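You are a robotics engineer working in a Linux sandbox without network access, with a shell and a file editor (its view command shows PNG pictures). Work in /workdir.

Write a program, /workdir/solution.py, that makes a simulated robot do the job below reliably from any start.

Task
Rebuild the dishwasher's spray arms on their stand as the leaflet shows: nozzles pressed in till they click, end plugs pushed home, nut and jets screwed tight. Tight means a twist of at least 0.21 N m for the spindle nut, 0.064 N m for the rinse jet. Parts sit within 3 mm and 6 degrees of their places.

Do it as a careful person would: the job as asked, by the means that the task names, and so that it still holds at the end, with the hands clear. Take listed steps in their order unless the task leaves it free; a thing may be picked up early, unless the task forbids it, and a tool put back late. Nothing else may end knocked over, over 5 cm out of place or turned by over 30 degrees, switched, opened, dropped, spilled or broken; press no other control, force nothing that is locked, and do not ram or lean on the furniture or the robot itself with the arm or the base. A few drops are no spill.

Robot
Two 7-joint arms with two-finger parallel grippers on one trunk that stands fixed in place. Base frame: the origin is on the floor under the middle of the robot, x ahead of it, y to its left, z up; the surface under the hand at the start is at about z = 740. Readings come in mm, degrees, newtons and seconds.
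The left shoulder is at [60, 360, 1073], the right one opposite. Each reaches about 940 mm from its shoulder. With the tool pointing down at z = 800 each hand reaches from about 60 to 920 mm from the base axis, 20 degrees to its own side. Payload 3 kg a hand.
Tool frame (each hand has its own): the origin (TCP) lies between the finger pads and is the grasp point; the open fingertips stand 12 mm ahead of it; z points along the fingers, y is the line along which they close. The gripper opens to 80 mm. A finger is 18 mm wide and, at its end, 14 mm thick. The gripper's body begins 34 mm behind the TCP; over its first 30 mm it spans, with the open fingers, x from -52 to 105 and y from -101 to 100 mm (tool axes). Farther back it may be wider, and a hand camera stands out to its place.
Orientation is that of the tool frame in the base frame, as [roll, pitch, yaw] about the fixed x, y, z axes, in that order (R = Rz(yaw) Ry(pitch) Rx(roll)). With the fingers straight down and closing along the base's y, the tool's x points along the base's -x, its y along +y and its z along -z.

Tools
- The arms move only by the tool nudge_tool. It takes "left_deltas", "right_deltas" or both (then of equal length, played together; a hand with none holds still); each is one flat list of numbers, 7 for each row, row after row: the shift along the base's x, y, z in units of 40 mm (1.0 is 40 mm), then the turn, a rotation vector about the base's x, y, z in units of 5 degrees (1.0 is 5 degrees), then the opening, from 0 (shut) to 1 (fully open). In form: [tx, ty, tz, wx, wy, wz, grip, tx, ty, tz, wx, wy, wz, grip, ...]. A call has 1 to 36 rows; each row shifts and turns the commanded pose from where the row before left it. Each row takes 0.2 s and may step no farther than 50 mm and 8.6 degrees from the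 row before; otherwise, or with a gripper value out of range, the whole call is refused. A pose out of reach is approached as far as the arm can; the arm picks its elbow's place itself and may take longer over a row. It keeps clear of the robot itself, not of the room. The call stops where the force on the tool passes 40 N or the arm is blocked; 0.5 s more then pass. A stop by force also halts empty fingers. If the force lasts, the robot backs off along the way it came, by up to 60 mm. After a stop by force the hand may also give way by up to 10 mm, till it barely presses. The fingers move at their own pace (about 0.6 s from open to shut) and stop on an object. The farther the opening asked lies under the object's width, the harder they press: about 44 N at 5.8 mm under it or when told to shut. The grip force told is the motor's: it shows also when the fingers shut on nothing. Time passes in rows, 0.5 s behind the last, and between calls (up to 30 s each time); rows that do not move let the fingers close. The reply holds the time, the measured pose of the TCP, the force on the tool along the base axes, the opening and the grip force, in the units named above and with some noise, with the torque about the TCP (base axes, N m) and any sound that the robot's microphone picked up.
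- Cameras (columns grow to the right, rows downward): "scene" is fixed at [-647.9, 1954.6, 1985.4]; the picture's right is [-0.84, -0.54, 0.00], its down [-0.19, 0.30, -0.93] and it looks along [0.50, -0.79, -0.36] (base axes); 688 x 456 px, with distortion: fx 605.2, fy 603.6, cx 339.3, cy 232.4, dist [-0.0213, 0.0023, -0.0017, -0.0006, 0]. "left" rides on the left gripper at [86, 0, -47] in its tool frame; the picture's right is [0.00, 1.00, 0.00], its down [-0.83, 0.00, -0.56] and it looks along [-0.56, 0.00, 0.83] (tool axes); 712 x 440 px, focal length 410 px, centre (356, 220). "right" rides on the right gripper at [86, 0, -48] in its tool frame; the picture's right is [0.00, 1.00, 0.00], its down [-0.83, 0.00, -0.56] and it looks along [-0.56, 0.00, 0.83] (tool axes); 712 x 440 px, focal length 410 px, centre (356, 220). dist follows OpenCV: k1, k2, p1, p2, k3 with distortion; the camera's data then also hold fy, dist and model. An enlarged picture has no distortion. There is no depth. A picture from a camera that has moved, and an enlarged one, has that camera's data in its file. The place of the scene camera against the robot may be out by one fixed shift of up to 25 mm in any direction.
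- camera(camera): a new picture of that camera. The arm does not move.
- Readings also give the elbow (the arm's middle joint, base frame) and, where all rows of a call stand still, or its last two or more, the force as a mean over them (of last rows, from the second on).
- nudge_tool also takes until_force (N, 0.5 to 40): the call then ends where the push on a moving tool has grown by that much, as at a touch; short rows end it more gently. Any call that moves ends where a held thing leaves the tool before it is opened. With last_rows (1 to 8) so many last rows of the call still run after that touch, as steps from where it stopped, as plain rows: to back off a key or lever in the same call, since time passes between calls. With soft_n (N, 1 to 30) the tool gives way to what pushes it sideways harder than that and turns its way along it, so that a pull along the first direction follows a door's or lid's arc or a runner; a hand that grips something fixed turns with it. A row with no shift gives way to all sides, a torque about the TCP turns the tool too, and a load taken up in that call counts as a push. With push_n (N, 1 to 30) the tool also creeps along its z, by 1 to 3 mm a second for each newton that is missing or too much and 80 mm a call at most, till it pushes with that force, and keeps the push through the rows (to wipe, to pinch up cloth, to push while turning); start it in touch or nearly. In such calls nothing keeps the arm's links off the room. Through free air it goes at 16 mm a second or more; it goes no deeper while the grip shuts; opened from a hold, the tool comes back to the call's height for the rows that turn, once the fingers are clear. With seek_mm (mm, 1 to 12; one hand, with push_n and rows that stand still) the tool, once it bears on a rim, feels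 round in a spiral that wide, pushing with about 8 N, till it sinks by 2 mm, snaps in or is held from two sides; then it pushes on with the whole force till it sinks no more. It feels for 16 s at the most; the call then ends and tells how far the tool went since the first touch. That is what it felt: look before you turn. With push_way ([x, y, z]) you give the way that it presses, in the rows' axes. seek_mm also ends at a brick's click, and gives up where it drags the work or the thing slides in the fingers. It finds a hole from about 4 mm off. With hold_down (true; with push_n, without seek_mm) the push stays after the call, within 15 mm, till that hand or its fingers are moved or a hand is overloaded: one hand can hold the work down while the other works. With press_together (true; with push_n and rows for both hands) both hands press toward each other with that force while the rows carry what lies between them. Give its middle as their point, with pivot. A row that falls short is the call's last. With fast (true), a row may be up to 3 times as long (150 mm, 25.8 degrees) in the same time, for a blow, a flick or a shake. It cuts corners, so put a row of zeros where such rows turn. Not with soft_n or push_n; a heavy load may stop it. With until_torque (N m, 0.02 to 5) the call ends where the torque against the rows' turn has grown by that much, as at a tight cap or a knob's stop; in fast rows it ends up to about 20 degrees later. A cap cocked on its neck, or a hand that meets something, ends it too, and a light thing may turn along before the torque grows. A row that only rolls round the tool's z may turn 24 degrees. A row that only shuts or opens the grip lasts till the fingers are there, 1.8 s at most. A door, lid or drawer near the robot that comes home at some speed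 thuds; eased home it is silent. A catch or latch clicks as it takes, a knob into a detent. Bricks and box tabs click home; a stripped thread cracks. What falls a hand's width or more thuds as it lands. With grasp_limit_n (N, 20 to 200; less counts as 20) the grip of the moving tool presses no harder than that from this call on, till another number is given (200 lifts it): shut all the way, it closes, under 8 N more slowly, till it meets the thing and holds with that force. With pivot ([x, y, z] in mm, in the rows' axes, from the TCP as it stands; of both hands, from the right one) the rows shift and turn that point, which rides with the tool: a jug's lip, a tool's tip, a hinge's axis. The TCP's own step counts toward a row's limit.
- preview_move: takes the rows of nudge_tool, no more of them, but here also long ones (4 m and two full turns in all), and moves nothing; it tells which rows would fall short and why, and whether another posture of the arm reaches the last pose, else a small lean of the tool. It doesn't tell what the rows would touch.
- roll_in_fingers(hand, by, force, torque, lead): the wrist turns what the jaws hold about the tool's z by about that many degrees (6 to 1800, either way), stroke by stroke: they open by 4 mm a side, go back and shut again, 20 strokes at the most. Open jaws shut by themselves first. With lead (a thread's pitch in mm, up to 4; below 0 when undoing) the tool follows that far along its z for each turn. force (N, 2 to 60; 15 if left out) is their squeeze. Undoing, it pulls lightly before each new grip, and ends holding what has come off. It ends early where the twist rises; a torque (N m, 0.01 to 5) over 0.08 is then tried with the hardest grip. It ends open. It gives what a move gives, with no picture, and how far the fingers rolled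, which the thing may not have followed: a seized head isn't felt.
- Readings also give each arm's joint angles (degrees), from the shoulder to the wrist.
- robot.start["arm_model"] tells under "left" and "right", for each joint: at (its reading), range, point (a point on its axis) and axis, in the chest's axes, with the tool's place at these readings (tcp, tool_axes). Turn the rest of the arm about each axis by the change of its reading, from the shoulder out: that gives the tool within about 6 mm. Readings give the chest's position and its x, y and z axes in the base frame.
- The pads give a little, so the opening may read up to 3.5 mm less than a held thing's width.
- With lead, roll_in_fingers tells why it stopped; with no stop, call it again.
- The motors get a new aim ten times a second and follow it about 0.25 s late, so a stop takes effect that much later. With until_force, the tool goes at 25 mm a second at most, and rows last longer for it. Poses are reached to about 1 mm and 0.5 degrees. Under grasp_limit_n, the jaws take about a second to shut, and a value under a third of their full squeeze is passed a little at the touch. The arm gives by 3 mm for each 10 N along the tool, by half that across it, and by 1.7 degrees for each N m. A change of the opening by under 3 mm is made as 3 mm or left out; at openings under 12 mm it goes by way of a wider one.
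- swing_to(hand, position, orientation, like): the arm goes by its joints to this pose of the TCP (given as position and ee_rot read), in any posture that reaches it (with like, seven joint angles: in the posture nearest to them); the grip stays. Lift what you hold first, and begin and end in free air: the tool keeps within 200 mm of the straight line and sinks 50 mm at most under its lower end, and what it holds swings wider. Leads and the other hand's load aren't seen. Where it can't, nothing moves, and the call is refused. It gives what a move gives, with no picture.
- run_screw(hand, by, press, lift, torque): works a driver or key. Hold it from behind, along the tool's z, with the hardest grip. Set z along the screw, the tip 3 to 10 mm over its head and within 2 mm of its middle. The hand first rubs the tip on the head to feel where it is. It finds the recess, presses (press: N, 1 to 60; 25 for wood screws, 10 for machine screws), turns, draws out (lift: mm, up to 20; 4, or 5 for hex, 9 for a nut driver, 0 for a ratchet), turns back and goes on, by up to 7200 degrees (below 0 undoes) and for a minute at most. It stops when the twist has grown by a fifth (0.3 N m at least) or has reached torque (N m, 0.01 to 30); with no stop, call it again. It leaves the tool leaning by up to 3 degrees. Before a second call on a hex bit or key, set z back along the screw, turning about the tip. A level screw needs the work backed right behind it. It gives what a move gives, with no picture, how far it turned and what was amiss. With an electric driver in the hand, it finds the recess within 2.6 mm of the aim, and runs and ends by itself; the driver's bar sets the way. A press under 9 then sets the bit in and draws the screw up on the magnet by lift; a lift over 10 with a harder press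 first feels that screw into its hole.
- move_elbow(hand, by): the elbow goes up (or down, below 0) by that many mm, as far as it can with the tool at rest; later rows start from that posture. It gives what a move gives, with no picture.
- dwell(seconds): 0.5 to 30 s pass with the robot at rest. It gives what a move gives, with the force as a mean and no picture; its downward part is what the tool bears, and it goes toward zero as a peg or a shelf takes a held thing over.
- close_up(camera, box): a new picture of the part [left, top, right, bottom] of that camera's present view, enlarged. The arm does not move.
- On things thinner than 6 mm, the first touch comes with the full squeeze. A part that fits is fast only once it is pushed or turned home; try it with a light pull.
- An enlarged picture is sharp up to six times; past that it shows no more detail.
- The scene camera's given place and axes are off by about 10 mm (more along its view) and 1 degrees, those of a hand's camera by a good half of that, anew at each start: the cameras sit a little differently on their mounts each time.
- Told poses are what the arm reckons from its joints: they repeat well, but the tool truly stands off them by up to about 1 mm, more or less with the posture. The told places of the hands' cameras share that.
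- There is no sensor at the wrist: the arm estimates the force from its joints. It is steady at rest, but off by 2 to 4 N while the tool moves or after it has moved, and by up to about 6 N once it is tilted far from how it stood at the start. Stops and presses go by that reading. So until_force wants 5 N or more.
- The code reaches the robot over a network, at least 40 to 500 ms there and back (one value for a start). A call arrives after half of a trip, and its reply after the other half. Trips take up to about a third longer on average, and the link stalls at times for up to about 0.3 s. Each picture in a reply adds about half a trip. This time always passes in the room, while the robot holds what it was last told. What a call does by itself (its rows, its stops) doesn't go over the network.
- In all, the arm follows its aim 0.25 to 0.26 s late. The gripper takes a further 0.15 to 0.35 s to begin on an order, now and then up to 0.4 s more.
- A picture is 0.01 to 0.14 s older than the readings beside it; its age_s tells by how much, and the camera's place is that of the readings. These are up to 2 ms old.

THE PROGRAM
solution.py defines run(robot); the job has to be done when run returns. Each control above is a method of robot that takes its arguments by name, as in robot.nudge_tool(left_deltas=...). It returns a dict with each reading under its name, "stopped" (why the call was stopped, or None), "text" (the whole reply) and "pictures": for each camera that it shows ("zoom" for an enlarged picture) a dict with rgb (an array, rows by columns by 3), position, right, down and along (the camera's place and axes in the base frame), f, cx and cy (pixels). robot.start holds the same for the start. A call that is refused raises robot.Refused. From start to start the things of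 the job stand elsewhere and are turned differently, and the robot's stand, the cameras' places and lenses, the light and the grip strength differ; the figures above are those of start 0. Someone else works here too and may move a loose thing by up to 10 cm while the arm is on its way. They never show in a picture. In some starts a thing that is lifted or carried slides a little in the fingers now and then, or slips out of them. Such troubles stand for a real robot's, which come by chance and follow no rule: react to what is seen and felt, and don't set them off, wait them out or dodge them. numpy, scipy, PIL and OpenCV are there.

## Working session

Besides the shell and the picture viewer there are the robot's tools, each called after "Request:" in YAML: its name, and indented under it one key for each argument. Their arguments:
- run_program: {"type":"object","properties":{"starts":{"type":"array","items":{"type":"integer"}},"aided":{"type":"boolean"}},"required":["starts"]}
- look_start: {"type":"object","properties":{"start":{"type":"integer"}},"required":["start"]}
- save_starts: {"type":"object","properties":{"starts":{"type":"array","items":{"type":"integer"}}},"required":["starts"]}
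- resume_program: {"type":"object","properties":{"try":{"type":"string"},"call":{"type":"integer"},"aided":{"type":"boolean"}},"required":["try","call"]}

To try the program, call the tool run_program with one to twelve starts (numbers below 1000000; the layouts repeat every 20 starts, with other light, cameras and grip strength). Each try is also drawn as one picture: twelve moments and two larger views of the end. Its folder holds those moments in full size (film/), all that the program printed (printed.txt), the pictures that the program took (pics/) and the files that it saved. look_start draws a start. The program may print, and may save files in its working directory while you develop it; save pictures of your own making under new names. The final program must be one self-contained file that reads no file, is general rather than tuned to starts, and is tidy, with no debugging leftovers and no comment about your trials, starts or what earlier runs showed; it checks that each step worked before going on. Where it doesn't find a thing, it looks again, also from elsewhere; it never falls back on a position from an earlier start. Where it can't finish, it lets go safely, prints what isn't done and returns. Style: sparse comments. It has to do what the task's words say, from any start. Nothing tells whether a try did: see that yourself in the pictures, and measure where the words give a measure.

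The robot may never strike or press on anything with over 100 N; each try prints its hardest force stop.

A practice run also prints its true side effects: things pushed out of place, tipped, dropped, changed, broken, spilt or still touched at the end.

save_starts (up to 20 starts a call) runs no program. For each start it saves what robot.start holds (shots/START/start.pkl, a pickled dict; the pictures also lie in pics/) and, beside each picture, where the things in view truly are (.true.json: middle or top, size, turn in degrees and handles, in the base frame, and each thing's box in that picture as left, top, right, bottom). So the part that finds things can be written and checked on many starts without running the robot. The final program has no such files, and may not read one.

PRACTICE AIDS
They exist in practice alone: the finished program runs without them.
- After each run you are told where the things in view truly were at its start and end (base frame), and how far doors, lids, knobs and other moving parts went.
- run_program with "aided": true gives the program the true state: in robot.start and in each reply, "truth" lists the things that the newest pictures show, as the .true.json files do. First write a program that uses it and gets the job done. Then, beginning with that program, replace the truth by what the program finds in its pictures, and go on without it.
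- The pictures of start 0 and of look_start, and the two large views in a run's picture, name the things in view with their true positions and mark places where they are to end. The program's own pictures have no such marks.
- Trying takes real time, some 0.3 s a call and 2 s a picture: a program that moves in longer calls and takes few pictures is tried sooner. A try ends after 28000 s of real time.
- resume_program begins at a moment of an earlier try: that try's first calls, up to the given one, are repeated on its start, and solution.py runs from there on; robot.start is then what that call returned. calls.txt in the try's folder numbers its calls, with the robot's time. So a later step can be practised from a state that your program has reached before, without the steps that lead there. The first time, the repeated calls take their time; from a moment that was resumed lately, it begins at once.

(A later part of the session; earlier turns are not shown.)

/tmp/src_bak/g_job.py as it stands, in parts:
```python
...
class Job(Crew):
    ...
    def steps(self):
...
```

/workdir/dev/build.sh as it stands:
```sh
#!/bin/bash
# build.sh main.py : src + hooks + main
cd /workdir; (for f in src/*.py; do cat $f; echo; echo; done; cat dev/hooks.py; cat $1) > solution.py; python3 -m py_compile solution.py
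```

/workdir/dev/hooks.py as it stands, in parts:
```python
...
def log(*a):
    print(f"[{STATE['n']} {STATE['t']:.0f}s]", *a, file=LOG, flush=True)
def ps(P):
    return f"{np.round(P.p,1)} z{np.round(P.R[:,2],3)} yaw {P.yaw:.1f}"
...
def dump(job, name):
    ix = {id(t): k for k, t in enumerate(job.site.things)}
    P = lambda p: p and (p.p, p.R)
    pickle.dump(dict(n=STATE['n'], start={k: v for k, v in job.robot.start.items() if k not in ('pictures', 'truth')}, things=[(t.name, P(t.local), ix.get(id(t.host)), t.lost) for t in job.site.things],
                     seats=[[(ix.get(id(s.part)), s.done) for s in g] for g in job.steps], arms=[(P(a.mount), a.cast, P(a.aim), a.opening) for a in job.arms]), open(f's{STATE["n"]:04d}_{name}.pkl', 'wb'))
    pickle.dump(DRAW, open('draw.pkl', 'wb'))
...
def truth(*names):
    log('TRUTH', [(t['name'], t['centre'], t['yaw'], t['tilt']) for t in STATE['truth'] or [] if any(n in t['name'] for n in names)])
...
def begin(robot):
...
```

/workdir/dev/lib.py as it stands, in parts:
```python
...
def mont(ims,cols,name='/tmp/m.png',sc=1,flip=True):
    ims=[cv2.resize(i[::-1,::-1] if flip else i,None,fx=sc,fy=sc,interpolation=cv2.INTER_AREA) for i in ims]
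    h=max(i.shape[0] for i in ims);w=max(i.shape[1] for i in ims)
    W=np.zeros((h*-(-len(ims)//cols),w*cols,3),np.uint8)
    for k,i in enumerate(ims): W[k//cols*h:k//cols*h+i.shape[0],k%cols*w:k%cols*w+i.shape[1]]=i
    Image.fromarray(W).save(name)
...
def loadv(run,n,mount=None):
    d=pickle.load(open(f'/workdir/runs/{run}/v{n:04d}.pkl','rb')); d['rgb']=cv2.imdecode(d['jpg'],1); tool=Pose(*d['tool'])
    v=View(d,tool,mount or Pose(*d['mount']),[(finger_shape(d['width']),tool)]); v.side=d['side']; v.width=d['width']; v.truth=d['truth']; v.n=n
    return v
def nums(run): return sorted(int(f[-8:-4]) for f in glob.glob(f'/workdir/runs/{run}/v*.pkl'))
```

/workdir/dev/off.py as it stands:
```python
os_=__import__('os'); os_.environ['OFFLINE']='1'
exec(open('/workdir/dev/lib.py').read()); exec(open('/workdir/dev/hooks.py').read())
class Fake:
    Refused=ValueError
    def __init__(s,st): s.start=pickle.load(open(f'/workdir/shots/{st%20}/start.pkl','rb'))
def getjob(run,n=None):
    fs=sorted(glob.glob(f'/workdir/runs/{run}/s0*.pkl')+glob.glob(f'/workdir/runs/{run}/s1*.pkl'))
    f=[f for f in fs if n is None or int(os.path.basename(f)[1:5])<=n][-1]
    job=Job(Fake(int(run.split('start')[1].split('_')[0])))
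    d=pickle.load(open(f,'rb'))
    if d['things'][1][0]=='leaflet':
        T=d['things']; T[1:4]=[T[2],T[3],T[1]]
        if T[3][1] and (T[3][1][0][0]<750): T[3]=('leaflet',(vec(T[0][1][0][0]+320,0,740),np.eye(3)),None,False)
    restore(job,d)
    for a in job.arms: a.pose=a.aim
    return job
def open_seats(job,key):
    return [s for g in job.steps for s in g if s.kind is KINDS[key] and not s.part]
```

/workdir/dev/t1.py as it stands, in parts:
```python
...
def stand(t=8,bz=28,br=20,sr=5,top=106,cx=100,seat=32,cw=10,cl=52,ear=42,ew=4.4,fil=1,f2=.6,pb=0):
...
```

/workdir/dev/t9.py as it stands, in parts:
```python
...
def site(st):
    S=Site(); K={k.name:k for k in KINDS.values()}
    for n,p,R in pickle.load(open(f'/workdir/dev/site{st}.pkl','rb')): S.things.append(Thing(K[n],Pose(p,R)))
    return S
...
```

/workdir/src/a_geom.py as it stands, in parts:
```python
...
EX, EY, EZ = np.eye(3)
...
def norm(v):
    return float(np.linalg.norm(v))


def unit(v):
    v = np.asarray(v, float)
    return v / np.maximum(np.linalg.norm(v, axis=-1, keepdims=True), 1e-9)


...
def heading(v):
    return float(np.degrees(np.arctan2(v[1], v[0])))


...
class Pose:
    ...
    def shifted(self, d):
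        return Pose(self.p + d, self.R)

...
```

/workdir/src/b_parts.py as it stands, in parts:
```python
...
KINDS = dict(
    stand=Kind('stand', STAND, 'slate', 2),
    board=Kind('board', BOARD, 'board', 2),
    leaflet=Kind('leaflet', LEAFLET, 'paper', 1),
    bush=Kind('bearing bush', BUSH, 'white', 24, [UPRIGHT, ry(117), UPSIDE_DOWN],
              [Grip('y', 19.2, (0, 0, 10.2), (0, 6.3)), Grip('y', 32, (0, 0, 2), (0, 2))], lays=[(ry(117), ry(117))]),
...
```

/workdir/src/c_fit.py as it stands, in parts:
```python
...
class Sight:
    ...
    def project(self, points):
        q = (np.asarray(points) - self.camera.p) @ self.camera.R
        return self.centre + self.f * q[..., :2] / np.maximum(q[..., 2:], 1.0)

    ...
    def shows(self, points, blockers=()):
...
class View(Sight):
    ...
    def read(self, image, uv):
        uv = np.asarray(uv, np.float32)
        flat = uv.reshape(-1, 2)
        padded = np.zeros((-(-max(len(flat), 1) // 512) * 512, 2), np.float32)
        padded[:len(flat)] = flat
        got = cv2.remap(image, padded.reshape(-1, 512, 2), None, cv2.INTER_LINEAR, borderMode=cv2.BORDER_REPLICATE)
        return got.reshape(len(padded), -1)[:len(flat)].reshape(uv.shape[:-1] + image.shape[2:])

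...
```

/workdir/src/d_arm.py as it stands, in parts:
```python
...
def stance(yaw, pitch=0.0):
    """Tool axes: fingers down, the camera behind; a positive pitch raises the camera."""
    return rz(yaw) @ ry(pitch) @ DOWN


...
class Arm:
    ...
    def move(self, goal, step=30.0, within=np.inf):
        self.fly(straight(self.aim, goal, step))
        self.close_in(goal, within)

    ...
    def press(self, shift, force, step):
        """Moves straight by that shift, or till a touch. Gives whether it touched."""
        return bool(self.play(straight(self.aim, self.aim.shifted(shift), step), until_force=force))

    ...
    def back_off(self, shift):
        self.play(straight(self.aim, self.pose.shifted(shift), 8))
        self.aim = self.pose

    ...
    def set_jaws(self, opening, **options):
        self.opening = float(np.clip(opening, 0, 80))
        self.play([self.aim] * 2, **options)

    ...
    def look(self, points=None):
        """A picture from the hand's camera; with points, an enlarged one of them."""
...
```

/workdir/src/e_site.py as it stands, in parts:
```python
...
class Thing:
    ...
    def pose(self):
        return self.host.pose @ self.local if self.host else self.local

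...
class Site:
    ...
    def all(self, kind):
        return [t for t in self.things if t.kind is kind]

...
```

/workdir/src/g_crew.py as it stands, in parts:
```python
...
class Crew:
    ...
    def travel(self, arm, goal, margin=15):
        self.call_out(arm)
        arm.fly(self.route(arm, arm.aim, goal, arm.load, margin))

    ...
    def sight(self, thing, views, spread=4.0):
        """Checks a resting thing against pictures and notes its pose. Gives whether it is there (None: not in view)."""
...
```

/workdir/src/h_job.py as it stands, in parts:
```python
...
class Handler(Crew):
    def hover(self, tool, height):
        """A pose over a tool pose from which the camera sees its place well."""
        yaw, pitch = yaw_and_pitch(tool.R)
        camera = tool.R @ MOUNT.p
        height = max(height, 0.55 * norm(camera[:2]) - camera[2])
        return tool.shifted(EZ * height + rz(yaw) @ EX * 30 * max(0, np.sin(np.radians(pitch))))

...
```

```bash
cd /workdir; cat src/d_arm.py
```

```text
# ---------------------------------------------------------------- the arms

SPAN = 790.0


class Trouble(Exception):
    """A step didn't go as planned."""


def stance(yaw, pitch=0.0):
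    """Tool axes: fingers down, the camera behind; a positive pitch raises the camera."""
    return rz(yaw) @ ry(pitch) @ DOWN


def lean_and_yaw(R):
    lean = swing(-EZ, R[:, 2])
    return turn_of(lean), heading((lean.T @ R @ DOWN)[:, 0])


def straight(a, b, step, step_angle=7.5):
    gap = a.gap(b)
    n = max(1, int(np.ceil(max(norm(gap[:3]) / step, norm(gap[3:]) / step_angle))))
    return [a.toward(b, (k + 1) / n) for k in range(n)]


class Arm:
    def __init__(self, robot, side):
        self.robot, self.side, self.sign = robot, side, 1 if side == 'left' else -1
        model, chest = robot.start['arm_model'][side], vec(*robot.start['chest position'])
        self.rest, self.limits = vec(*model['at']), np.array(model['range'], float)
        self.pivots, self.axes = np.array(model['point']) + chest, unit(model['axis'])
        self.opening, self.mount, self.cast = 80.0, MOUNT, None
        self.load, self.came_from, self.other_holds, self.clicked = None, None, [], False
        self.home = Pose((330, self.sign * 700, 1100), stance(self.sign * 30))
        self.note(robot.start)
        self.rest_pose = self.aim = self.pose
        self.wrist = self.pose.inv()(self.pivots[5]) * EZ

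    def note(self, reply):
        self.clicked |= bool(re.search(r'heard:.*(snap|click)', reply.get('text', '')))
        angles = reply[self.side + '_ee_rot']
        self.pose = Pose(reply[self.side + '_position'], Rotation.from_euler('xyz', angles, degrees=True).as_matrix())
        self.width = reply[self.side + '_width']
        self.force = vec(*reply[self.side + '_wrist_force'])
        self.joints = vec(*reply[self.side + '_joint angles'])
        return reply

    @property
    def parked(self):
        return norm(self.pose.p - self.home.p) < 10

    def bearing(self, p):
        return heading(p - self.pivots[0])

    def solve(self, poses):
        """Joint angles for the poses, and the room that is left to the limits (degrees; below 0: out of reach)."""
        goal_p, goal_R = np.array([t.p for t in poses]), np.array([t.R for t in poses])
        q = np.tile(self.rest, (len(poses), 1))
        swivel = np.array([self.bearing(p) for p in goal_p]) - self.bearing(self.rest_pose.p)
        yaws = np.array([lean_and_yaw(R)[1] for R in goal_R]) - lean_and_yaw(self.rest_pose.R)[1]
        q[:, 0] += swivel * np.sign(self.axes[0, 2])
        q[:, 6] += (yaws - swivel) * np.sign(self.axes[6, 2])
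        middle = self.limits[6].mean()
        for _ in range(30):
            R, p, axes, pivots = np.tile(np.eye(3), (len(q), 1, 1)), np.zeros((len(q), 3)), [], []
            for axis, pivot, dq in zip(self.axes, self.pivots, (q - self.rest).T):
                axes.append(R @ axis)
                pivots.append(R @ pivot + p)
                R = R @ turn(np.outer(dq, axis))
                p = pivots[-1] - R @ pivot
            p, R = R @ self.rest_pose.p + p, R @ self.rest_pose.R
            miss = np.c_[(goal_p - p) / 300, np.radians(turn_of(goal_R @ R.transpose(0, 2, 1)))]
            J = np.stack([np.c_[np.cross(a, p - c) / 300, a] for a, c in zip(axes, pivots)], 2)
            dq = np.degrees(np.einsum('nij,ni->nj', J, np.linalg.solve(
                J @ J.transpose(0, 2, 1) + 0.002 * np.eye(6), miss[..., None])[..., 0]))
            q += dq / np.maximum(1, np.abs(dq).max(1, keepdims=True) / 15)
        q[:, 6] = middle + wrap(q[:, 6] - middle)
        room = np.minimum(q - self.limits[:, 0], self.limits[:, 1] - q).min(1)
        # Keep away from a stretched elbow, from a wrist that would flip, and from the other hand's resting place.
        room = np.min([room, q[:, 3] - 33, 84 - np.abs(q[:, 4]), q[:, 5] * np.cos(np.radians(q[:, 4])) + 1], 0)
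        apart = np.linalg.norm(goal_p[:, :2] - self.home.p[:2] * (1, -1), axis=1) > 340
        return q, np.where(apart & (np.linalg.norm(miss, axis=1) < 0.004), room, -99)

    def drawn_in(self, pose):
        """A high pose, brought nearer to the shoulder if the arm would be stretched."""
        out = pose(self.wrist) - self.pivots[0]
        excess = norm(out[:2]) - np.sqrt(SPAN ** 2 - out[2] ** 2)
        return pose.shifted(-unit(out * (1, 1, 0)) * max(0, min(excess, 0.5 * (pose.p[2] - 900))))

    def glide(self, a, b, step=40.0):
        """Poses from a to b. The tool passes through upright, and turns the way round that the last joint allows."""
        (lean_a, yaw_a), (lean_b, yaw_b) = lean_and_yaw(a.R), lean_and_yaw(b.R)
        q = self.solve([a, b])[0]
        last = self.joints[6] if norm(a.gap(self.pose)[3:]) < 5 and norm(a.p[:2] - self.pose.p[:2]) < 60 else q[0, 6]
        needed = (q[1, 6] - last) * np.sign(self.axes[6, 2]) + self.bearing(b.p) - self.bearing(a.p)
        spin = needed + wrap(yaw_b - yaw_a - needed)
        middle = (lean_a + lean_b) / 2 * (norm(lean_a - lean_b) < 25)
        tilt = 2 * max(norm(lean_a - middle), norm(lean_b - middle))
        n = 2 * int(np.ceil(max(norm(b.p - a.p) / step, (abs(spin) + 0.6 * tilt) / 7.5, np.hypot(spin, tilt) / 7, 1) / 2))
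        return [Pose(a.p + t * (b.p - a.p), turn(middle + abs(2 * t - 1) * ((lean_a, lean_b)[int(t > 0.5)] - middle)) @ stance(yaw_a + t * spin))
                for t in (np.arange(n) + 1) / n]

    def rows(self, poses):
        gaps = [a.gap(b) for a, b in zip([self.aim] + poses, poses)]
        return [float(x) for g in gaps for x in (*g[:3] / 40, *g[3:] / 5, self.opening / 80)]

    def can(self, poses):
        reply = self.robot.preview_move(**{self.side + '_deltas': self.rows(poses)})
        return self.side + ' hand would fall short' not in reply

    def play(self, poses, **options):
        """Runs through the poses, one for each row. Gives the reason if it was stopped."""
        for k in range(0, len(poses), 36):
            part = poses[k:k + 36]
            stopped = self.note(self.robot.nudge_tool(**{self.side + '_deltas': self.rows(part)}, **options))['stopped']
            if not stopped and k + 36 < len(poses) and norm(part[-1].gap(self.pose)) > 10:
                stopped = 'out of reach'
            self.aim = self.pose if stopped else part[-1]
            if stopped:
                return stopped

    def fly(self, poses, settle=2):
        """A move through free air; the aim is kept in step with where the tool gets to."""
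        stopped = self.play(poses + poses[-1:] * settle)
        gap = self.aim.gap(self.pose)
        astray = max(norm(gap[:3]) / 2, norm(gap[3:]))
        self.aim = self.aim.toward(self.pose, 1.0 if astray > 1 else 0.4)
        if stopped or astray > 5:
            raise Trouble(f'the {self.side} arm did not get through ({stopped or "out of reach"})')

    def move(self, goal, step=30.0, within=np.inf):
        self.fly(straight(self.aim, goal, step))
        self.close_in(goal, within)

    def close_in(self, goal, within):
        for _ in range(3):
            gap = self.pose.gap(goal)
            if max(norm(gap[:3]), norm(gap[3:])) < within:
                break
            self.fly([self.aim.nudged(gap)])

    def press(self, shift, force, step):
        """Moves straight by that shift, or till a touch. Gives whether it touched."""
        return bool(self.play(straight(self.aim, self.aim.shifted(shift), step), until_force=force))

    def feel(self, way):
        """Feels round for the hole that the held part has missed."""
        self.play([self.aim] * 4, push_n=9, push_way=[float(x) for x in way], seek_mm=3)
        self.aim = self.pose
        self.back_off(-1.5 * way)

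    def ease(self):
        """Stops pushing."""
        self.play([self.pose] * 2)

    def back_off(self, shift):
        self.play(straight(self.aim, self.pose.shifted(shift), 8))
        self.aim = self.pose

    def twist(self, by, torque, lead):
        """Turns the part between the fingers on its thread. Gives the twist that was reached, if one ended it."""
        text = self.note(self.robot.roll_in_fingers(hand=self.side, by=by, force=15, torque=torque, lead=lead))['text']
        self.aim, self.opening = self.pose, self.width
        slipped = re.search(r'at about ([\d.]+) N m', text)
        return torque if 'rose to the torque' in text else float(slipped[1]) if slipped else 0.0

    @property
    def contorted(self):
        return np.abs(self.joints - self.solve([self.pose])[0][0])[:6].max() > 65 or self.joints[5] < 2

    def unwind(self):
        """Swings a high arm into its usual posture. Straight moves from its rest may end with the elbow on the wrong side."""
        goal = Pose((620, self.sign * 280, 1060), stance(0))
        usual = self.solve([goal])[0][0]
        try:
            self.note(self.robot.swing_to(hand=self.side, position=goal.p.tolist(), orientation=[180, 0, 180], like=usual.tolist()))
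        except self.robot.Refused:
            log('REFUSED swing')
            self.lift_elbow()
        self.aim = self.pose

    def lift_elbow(self):
        self.note(self.robot.move_elbow(hand=self.side, by=300))
        self.aim = self.pose

    def set_jaws(self, opening, **options):
        self.opening = float(np.clip(opening, 0, 80))
        self.play([self.aim] * 2, **options)

    def check_hold(self):
        if self.width < 6:
            raise Trouble(f'the {self.load[0].name} slipped out')

    def outline(self, load=None):
        """Points on the hand and on what it holds, in the tool's frame."""
        load = load or self.load
        return np.vstack([HAND[::3], finger_points(max(self.width, self.opening))] + ([load[1](load[0].shape.cloud)] if load else []))

    def blockers(self, tool):
        return [(finger_shape(self.width), tool)] + ([(self.load[0].shape, tool @ self.load[1])] if self.load else [])

    def would_see(self, tool, points, bodies):
        """The share of the points that the camera would show with the tool in that pose."""
        return Sight(tool @ self.mount, self.blockers(tool)).shows(points, bodies).mean()

    def look(self, points=None):
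        """A picture from the hand's camera; with points, an enlarged one of them."""
        camera, box = self.pose @ self.mount, None
        if points is not None:
            q = camera.inv()(points)
            uv = np.clip(vec(356, 220) + 410 * q[:, :2] / np.maximum(q[:, 2:], 10), 0, (712, 440))
            half = vec(356, 220) * np.clip(np.max((np.ptp(uv, axis=0) + 12) / (712, 440)), 1 / 6, 1)
            middle = np.clip((uv.min(0) + uv.max(0)) / 2, half, (712, 440) - half)
            box = [int(x) for x in (*middle - half, *middle + half)] if half[0] < 320 else None
        if box:
            picture = self.robot.close_up(camera=self.side, box=box)['pictures']['zoom']
        else:
            picture = self.robot.camera(camera=self.side)['pictures'][self.side]
        axes = Rotation.from_matrix(np.column_stack([picture[k] for k in ('right', 'down', 'along')])).as_matrix()
        tool = Pose(self.pose.p, axes @ MOUNT.R.T)
        return View(picture, tool, self.mount, self.blockers(tool), self.cast)
```

```bash
cd /workdir; grep -ah "TRUTH" runs/0[23]*/log.txt | grep -ao "'arm end plug', \[[0-9., -]*78[0-9].0\], [-0-9.]*, [0-9]*" | awk '{print $NF}' | sort -n | uniq -c; grep -ah -B1 "advance -1[02] 1[0-9]" runs/0*/log.txt | grep -ai "heard" | head -5; grep -ah "advance -[0-9]* [0-9]* " runs/00*/log.txt runs/01*/log.txt | awk '{print $4,$5}' | sort | uniq -c; cat dev/leaf.py; ls /tmp/*.png | head -50
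```

```text
      2 0
     15 3
      3 4
      1 170
      1 171
      1 172
      1 175
     47 176
    224 177
exec(open('/workdir/dev/off.py').read())
ims=[]
for run in sys.argv[1:]:
    job=getjob(run); L=job.site.all(KINDS['leaflet'])[0]
    if not L.pose: print(run,'no leaflet'); continue
    u,v=np.meshgrid(np.linspace(210,-210,420),np.linspace(1,0,282))
    P=L.pose(np.dstack([-96.5*(1-v),u,265*v]))
    best=np.zeros(P.shape[:2]); im=np.zeros(P.shape[:2]+(3,),np.uint8)
    n=L.pose.R@unit((-265,0,96.5))
    for k in nums(run)[:150]:
        V=loadv(run,k)
        if V.f>411: continue
        d=V.camera.p-P; r=np.linalg.norm(d,axis=2)
        w=V.shows(P.reshape(-1,3)).reshape(P.shape[:2])*(d@n/r)/r**2*((P-V.camera.p)@V.camera.R[:,2]>30)
        m=w>best*1.2; best[m]=w[m]; im[m]=V.read(V.rgb,V.project(P))[m]
    cv2.putText(im,run.split('_')[1],(300,20),0,.7,(255,0,0),2); ims.append(im)
mont(ims,4,flip=False)
/tmp/m.png
/tmp/m1.png
```

```bash
cd /workdir; python3 - <<'E'
exec(open('/workdir/dev/off.py').read())
# best leaflet composite at high resolution
best=None
for run in ['035_start44','035_start26','035_start35','035_start38']:
    job=getjob(run); L=job.site.all(KINDS['leaflet'])[0]
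    if not L.pose: continue
    u,v=np.meshgrid(np.linspace(210,-210,840),np.linspace(1,0,564))
    P=L.pose(np.dstack([-96.5*(1-v),u,265*v]))
    b=np.zeros(P.shape[:2]); im=np.zeros(P.shape[:2]+(3,),np.uint8)
    n=L.pose.R@unit((-265,0,96.5))
    for k in nums(run)[::2]:
        V=loadv(run,k)
        d=V.camera.p-P[::4,::4]; r=np.linalg.norm(d,axis=2)
        w=V.shows(P[::4,::4].reshape(-1,3)).reshape(r.shape)*(d@n/r)*V.f/r**2*((P[::4,::4]-V.camera.p)@V.camera.R[:,2]>30)
        w=cv2.resize(w,(840,564),interpolation=0)
        m=w>b*1.2
        if m.any(): b[m]=w[m]; im[m]=V.read(V.rgb,V.project(P))[m]
    best=[im] if best is None else best+[im]
mont(best,2,flip=False,sc=1)
E
```

```text
(no output)
```

View /tmp/m.png

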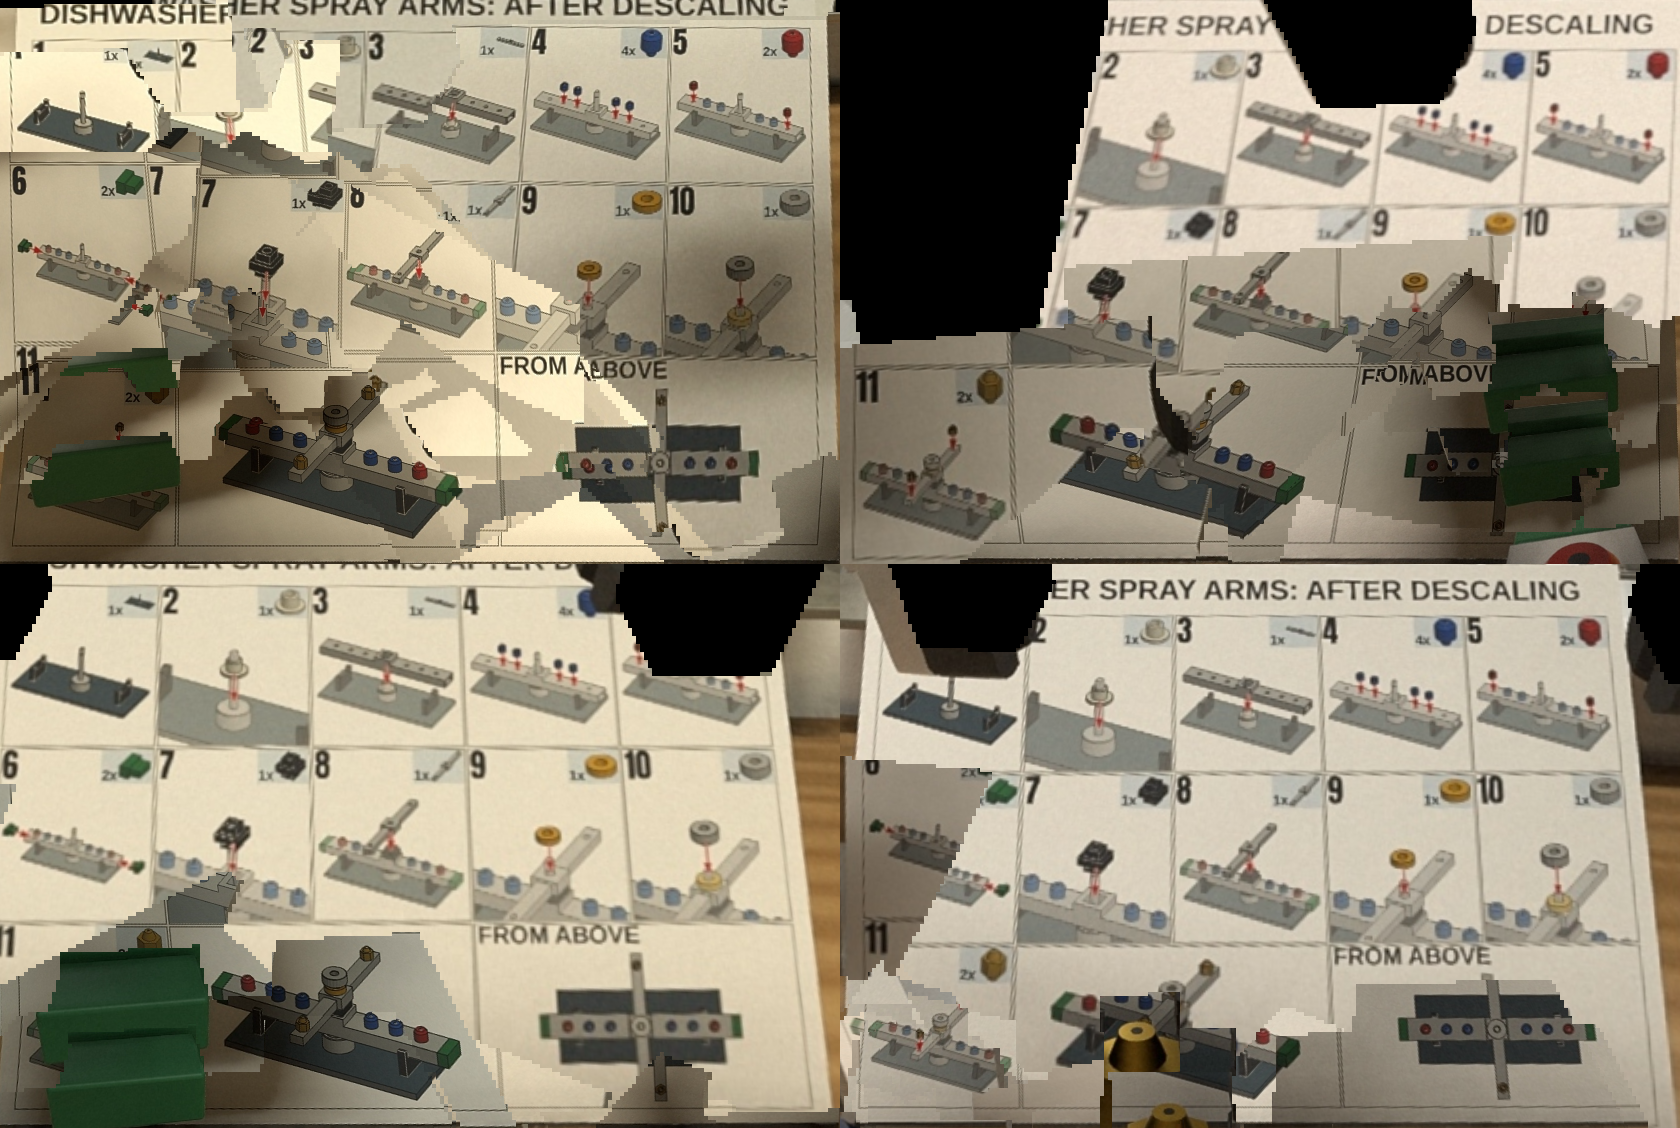

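```bash
cd /workdir; python3 - <<'E'
exec(open('/workdir/dev/off.py').read())
for run in sorted(os.listdir('runs')):
    if not run.startswith('035'): continue
    ds=sorted(int(os.path.basename(f)[1:5]) for f in glob.glob(f'runs/{run}/s[01]*.pkl'))
    for n in ds:
        j=getjob(run,n)
        if all(s.done for s in j.steps[4]): print(run,n,ps(j.stand.pose)); break
E
cat src/g_crew.py
```

```text
035_start23 443 [482.6  73.8 739.7] z[ 0. -0.  1.] yaw 81.4
035_start25 518 [684.9 -92.2 739.8] z[-0. -0.  1.] yaw 68.4
035_start26 414 [595.2 -25.8 739.8] z[0. 0. 1.] yaw 8.7
035_start28 512 [625.7  66.1 739.9] z[ 0. -0.  1.] yaw 14.5
035_start31 480 [573.2 -29.7 739.9] z[-0. -0.  1.] yaw 28.7
035_start35 517 [551.4 -64.2 740.4] z[-0.  0.  1.] yaw 11.3
035_start36 482 [446.1 -13.9 739.9] z[ 0. -0.  1.] yaw 15.3
035_start37 474 [583.5 -65.2 740.2] z[0. 0. 1.] yaw 158.7
035_start38 453 [552.8 -31.5 739.5] z[-0. -0.  1.] yaw 73.2
035_start39 538 [486.9 -51.4 740. ] z[-0.  0.  1.] yaw 17.1
035_start44 505 [634.7  44.1 739.7] z[-0. -0.  1.] yaw 10.2
# ---------------------------------------------------------------- moving about and looking

SURVEY = ((470, 380, 31), (660, 350, 18), (600, 100, -20), (620, 100, 8), (480, 110, 29))
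FRINGES = ((400, 130, 40), (400, 420, 40), (560, 560, 30), (720, 480, 0), (720, 200, -10))


def around(point, size):
    return point + grid((size,) * 3, size)


def aloft(tool, points):
    """The tool pose, raised till its points would clear the stand wherever that has been moved to."""
    return tool.shifted(EZ * max(0, TABLE + SPINDLE_TOP + 15 - tool(points)[:, 2].min()))


class Crew:
    """The two arms and what they know of the bench."""

    def __init__(self, robot):
        self.robot, self.site = robot, Site()
        self.arms = [Arm(robot, 'right'), Arm(robot, 'left')]
        self.planner = Planner(self.arms, self.site)
        self.stand = self.site.things[0]

    def route(self, arm, start, goal, load=None, margin=15):
        """Up, across and down, clear of everything known."""
        terrain, points = self.site.terrain(but=load and load[0]), arm.outline(load)
        way = [start] + arm.glide(start, goal)
        top = float(max(p.p[2] + margin - terrain.headroom(p(points), margin) for p in way))
        if norm((goal.p - start.p)[:2]) > 150:
            top = max(top, *(aloft(p, points).p[2] for p in way if p.p[2] < 1000), 0)
        over, above = (Pose((*p.p[:2], max(top, p.p[2])), p.R) for p in (start, goal))
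        up, down = straight(start, over, 35) + [over], [above] + straight(above, goal, 30)
        way = (up if top > start.p[2] else []) + arm.glide(over, above) + (down if top > goal.p[2] else [])
        way = [arm.drawn_in(pose) for pose in way]
        return [pose for a, b in zip([start] + way, way) for pose in straight(a, b, 49, 8.5)]

    def raise_to(self, arm, height):
        if arm.aim.p[2] < height:
            arm.fly(self.route(arm, arm.aim, Pose((*arm.aim.p[:2], height), arm.aim.R)), settle=0)

    def park(self, arm):
        if not arm.parked:
            self.raise_to(arm, 940)
            arm.fly(self.route(arm, arm.aim, arm.home), settle=0)
            if arm.joints[1] < -35:
                arm.lift_elbow()

    def call_out(self, arm):
        """Gives one arm the room over the bench."""
        self.park(self.arms[arm is self.arms[0]])
        if arm.parked:
            arm.unwind()

    def travel(self, arm, goal, margin=15):
        self.call_out(arm)
        arm.fly(self.route(arm, arm.aim, goal, arm.load, margin))

    def nearest_arm(self, point):
        return min(self.arms, key=lambda arm: norm(arm.pivots[0] - point) + 0.2 * norm(arm.pose.p - point))

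    def gaze(self, arm, point, yaw, pitch, distance):
        """Takes a picture with the point in its middle, from the nearest stance that the arm can take."""
        changes = sorted(itertools.product(range(-120, 121, 30), range(0, -61, -10)), key=lambda c: abs(c[0]) / 10 - c[1])
        stances = [stance(arm.bearing(point) + yaw + more_yaw, pitch + more_pitch) for more_yaw, more_pitch in changes]
        poses = [Pose(point - R @ (MOUNT.p + distance * MOUNT.R[:, 2]), R) for R in stances]
        terrain = self.site.terrain()
        for pose, room in zip(poses, arm.solve(poses)[1]):
            if room > 8 and terrain.headroom(pose(arm.outline()), 15) > 12:
                self.travel(arm, pose)
                return arm.look()
        raise Trouble('found no place to look from')

    def scan(self, arm, places=SURVEY):
        views = []
        arm.opening = 80.0
        for x, y, pitch in places:
            self.travel(arm, Pose((x, arm.sign * y, 1060), stance(0, pitch)))
            views.append(arm.look())
        if arm.cast is None:
            arm.cast = np.median([v.cast for v in views], 0)
        for view in views:
            view.cast = arm.cast
        return views

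    def spot_stand(self, view):
        """The stand's pose as a camera sees it whose mount isn't known yet."""
        for guess in [self.stand.pose] * bool(self.stand.pose) + [None]:
            guess = guess or (guesses([view], self.stand.kind, Pose(), TABLE, BENCH, 1) or [Pose()])[0]
            pose = home_in([view], STAND, guess, (24, 24, 24), 4, 3)
            pose, merit = fit([view], STAND, pose, (3, 3, 3, 1, 1, 1), 1.5)
            if merit > 0.5:
                return pose

    def calibrate(self, arm, views):
        best = np.inf
        for _ in range(4):
            seen = next(filter(None, map(self.spot_stand, views[::-1])), None)
            if not seen:
                views = self.scan(arm)
                continue
            self.stand.place(Pose((*seen.p[:2], TABLE), rz(seen.yaw)))
            middle, views, poses = seen.p * (1, 1, 0) + EZ * (TABLE + 25), [], []
            for yaw, pitch, distance in ((0, -15, 270), (-65, 0, 250), (65, 0, 250), (0, 15, 290)):
                views.append(self.gaze(arm, middle, yaw, pitch, distance))
                poses.append(self.spot_stand(views[-1]))
            if all(poses):
                mount, pose, scatter = find_mount(views, poses)
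                log('mount', arm.side, MOUNT.gap(mount), ps(pose), scatter)
                if scatter < best:
                    best, arm.mount = scatter, mount
                    self.stand.place(pose)
                if scatter < 1.25:
                    break
        if best > 2:
            raise Trouble('could not see the stand well enough to trust the cameras')

    def survey(self):
        views = []
        for arm in self.arms:
            arm.move(Pose((*arm.aim.p[:2], 1060), arm.aim.R))
        for arm in self.arms:
            own = self.scan(arm)
            self.calibrate(arm, own)
            for view in own:
                view.camera = view.tool @ arm.mount
            views += own
        self.park(self.arms[1])
        self.refresh(views)

    def sight(self, thing, views, spread=4.0):
        """Checks a resting thing against pictures and notes its pose. Gives whether it is there (None: not in view)."""
        poses = [thing.pose] if thing.host else thing.kind.rockings(thing.pose)
        pose, merit = max((self.site.settle(views, thing, guess, spread) for guess in poses), key=lambda found: found[1] or 0)
        log('sight', views[0].n, thing.name, thing.pose.gap(pose), merit and round(merit, 2))
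        DRAW.append((views[0].n, thing.name, pose.p, pose.R))
        if merit is None:
            return None
        if merit > SURE:
            thing.place(pose)
        return bool(merit > SURE)

    def sight_mounted(self, thing, view):
        """Checks the stand, and the spray arms from there up to a fitted part. Gives whether the last in view is there."""
        below = self.sight_mounted(thing.host, view) if thing.host else None
        own = self.sight(thing, [view], 5) if thing.shape.radius > 50 else None
        return below if own is None else own

    def sight_near(self, view, point, but=None):
        for thing in self.site.things:
            if thing.present and thing is not but and not thing.host:
                if np.linalg.norm(thing.pose(thing.shape.cloud) - point, axis=1).min() < 70:
                    self.sight(thing, [view])

    def refresh(self, views, wanted=None, region=BENCH, least=SURE):
        """Brings what is known in line with new pictures. A wanted thing is looked for in any way that it can lie."""
        doubted = []
        for thing in self.site.things:
            if thing.present and not thing.host and thing.shape is not LEAFLET:
                core = thing.pose(thing.kind.core)
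                plain = [v for v in views if v.shows(core, self.site.bodies(but=thing)).mean() > 0.6]
                if plain and not self.sight(thing, plain):
                    doubted.append(thing)
        for thing in doubted:
            thing.lost = True
        for kind in map(KINDS.get, STOCK):
            sought = bool(wanted) and kind is wanted.kind
            self.site.find(views, kind, not wanted, region, least if sought or not wanted else 0.6)
        for thing in doubted:
            thing.lost = False

    def search(self, thing, views=()):
        """Looks for a lost thing: round its last place from several sides, then all over the bench."""
        views = list(views)
        if thing.pose:
            last, reach = thing.middle, 130 + thing.shape.radius
            last[2] = min(last[2], FLOORS[0])
            region = np.maximum(last[:2] - reach, BENCH[0]), np.minimum(last[:2] + reach, BENCH[1])
            arm = next((arm for arm in self.arms if arm.load), None) or self.nearest_arm(last)
            arm.opening = 0.0 if arm.load else 80.0
            for yaw in (0, 60, -60):
                views.append(self.gaze(arm, last, yaw, 15, 350))
                if len(views) > 1 or thing.shape.radius > 50:
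                    self.refresh(views, thing, region, SURE + 0.12)
                if not thing.lost:
                    return
        if not any(arm.load for arm in self.arms):
            for places, least in ((SURVEY, SURE + 0.1), (FRINGES, SURE + 0.1), (SURVEY, SURE)):
                self.refresh([view for arm in self.arms for view in self.scan(arm, places)], thing, least=least)
                if not thing.lost:
                    return
        raise Trouble(f'could not find the {thing.name}')
```

```bash
cd /workdir; cat > dev/m5.py <<'E'
def run(robot):
    job = begin(robot)
    for a in job.arms: a.aim = a.pose
    seats = sorted(job.steps[4], key=lambda s: s.pose.p[1])
    for arm, seat in zip(job.arms, seats):
        arm.opening = 52.0
        tool = Pose(seat.pose((0, 0, 4)) + 3 * EZ, stance(heading(seat.way)))
        job.travel(arm, job.hover(tool, 45))
        v = arm.look(); job.sight(job.stand, [v], 5); job.sight(job.wash, [v], 5); truth('plug', 'wash', 'stand')
        tool = Pose(seat.pose((0, 0, 4)) + 3 * EZ, stance(heading(seat.way)))
        arm.move(tool.shifted(EZ * 24), within=0.5); arm.move(tool, step=6, within=0.4)
        arm.set_jaws(0)
        job.park = lambda arm: None
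    R, L = job.arms
    for force in (10, 20, 30, 37):
        L.press(seats[1].way * 25, force, 1.0); log('pushed', force, L.force, L.clicked)
        R.press(seats[0].way * 25, 6, 1.0); log('pushedR', force, R.force, R.clicked)
        L.look(); truth('plug', 'wash', 'stand')
        L.back_off(-seats[1].way * 1); R.back_off(-seats[0].way * 1)
    # light pull
    for k in range(3):
        L.back_off(-seats[1].way * 4); R.back_off(-seats[0].way * 4); log('pull', L.force, R.force); L.look(); truth('plug', 'wash', 'stand')
    for arm in job.arms:
        arm.set_jaws(50); arm.back_off(EZ * 60)
    L.look(); truth('plug', 'wash', 'stand')
    dump(job, 'end')
E
python3 dev/res.py 035_start38 453 dev/m5.py; cat dev/res.py
```

```text
import sys,glob,pickle,base64,os,subprocess
run,n,main=sys.argv[1],int(sys.argv[2]),sys.argv[3]
d=pickle.load(open(sorted(glob.glob(f'/workdir/runs/{run}/s{n:04d}_*.pkl'))[0],'rb'))
if 'start' not in d:
    st=pickle.load(open(f"/workdir/shots/{int(run.split('start')[1].split('_')[0])}/start.pkl",'rb')); d['start']={k:v for k,v in st.items() if k not in('pictures','truth')}
subprocess.run(['/workdir/dev/build.sh',main])
open('/workdir/solution.py','a').write(f"import base64\nRESUME = pickle.loads(base64.b64decode({base64.b64encode(pickle.dumps(d))!r}))\n")
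```

Request:
resume_program:
  try: "035_start38"
  call: 453
  aided: true

```text
start 38: the program ran to its end; ended at 880 s after 58 calls; force stops 0; side effects: none; picture: runs/036_start38/film.png
truly, at the start (base frame, mm): spray arm stand middle [552.0, -31.0, 793.0], turned -107.0 degrees; bearing bush middle [423.0, -362.0, 769.0], turned -83.0 degrees; steel wash arm middle [564.0, 357.0, 774.0], turned -13.0 degrees; square coupling middle [436.0, -428.0, 775.0], turned -83.0 degrees; steel rinse arm middle [554.0, -480.0, 768.0], turned -83.0 degrees; thrust ring middle [487.0, -354.0, 764.0], turned -83.0 degrees; arm end plug middle [597.0, 232.0, 775.0], turned -106.0 degrees; arm end plug middle [663.0, 217.0, 775.0], turned -106.0 degrees; spindle nut middle [584.0, -402.0, 768.0], turned -83.0 degrees; blue wash nozzle middle [441.0, 313.0, 763.0], turned -103.0 degrees; blue wash nozzle middle [495.0, 301.0, 763.0], turned -103.0 degrees; blue wash nozzle middle [481.0, 242.0, 763.0], turned -103.0 degrees; blue wash nozzle middle [535.0, 230.0, 763.0], turned -103.0 degrees; red wash nozzle middle [379.0, 304.0, 748.0], turned 2.0 degrees; red wash nozzle middle [548.0, 289.0, 763.0], turned -103.0 degrees; rinse jet middle [656.0, -332.0, 765.0], turned -83.0 degrees
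truly, at the end (base frame, mm): spray arm stand middle [551.0, -40.0, 793.0], turned -107.0 degrees; steel wash arm middle [551.0, -40.0, 788.0], turned -107.0 degrees; square coupling middle [436.0, -428.0, 775.0], turned -83.0 degrees; steel rinse arm middle [554.0, -480.0, 768.0], turned -83.0 degrees; thrust ring middle [487.0, -354.0, 764.0], turned -83.0 degrees; arm end plug middle [472.0, -285.0, 755.0], turned -92.0 degrees; arm end plug middle [622.0, 137.0, 756.0], turned -116.0 degrees; spindle nut middle [584.0, -402.0, 768.0], turned -83.0 degrees; blue wash nozzle middle [527.0, -118.0, 795.0], turned -121.0 degrees; blue wash nozzle middle [537.0, -86.0, 795.0], turned 164.0 degrees; blue wash nozzle middle [574.0, 38.0, 795.0], turned -105.0 degrees; blue wash nozzle middle [565.0, 6.0, 795.0], turned -105.0 degrees; red wash nozzle middle [584.0, 71.0, 795.0], turned -159.0 degrees; red wash nozzle middle [517.0, -151.0, 795.0], turned -105.0 degrees; grey nozzle board middle [547.0, 284.0, 750.0], turned -103.0 degrees; grey draining board middle [544.0, -402.0, 750.0], turned -83.0 degrees
```

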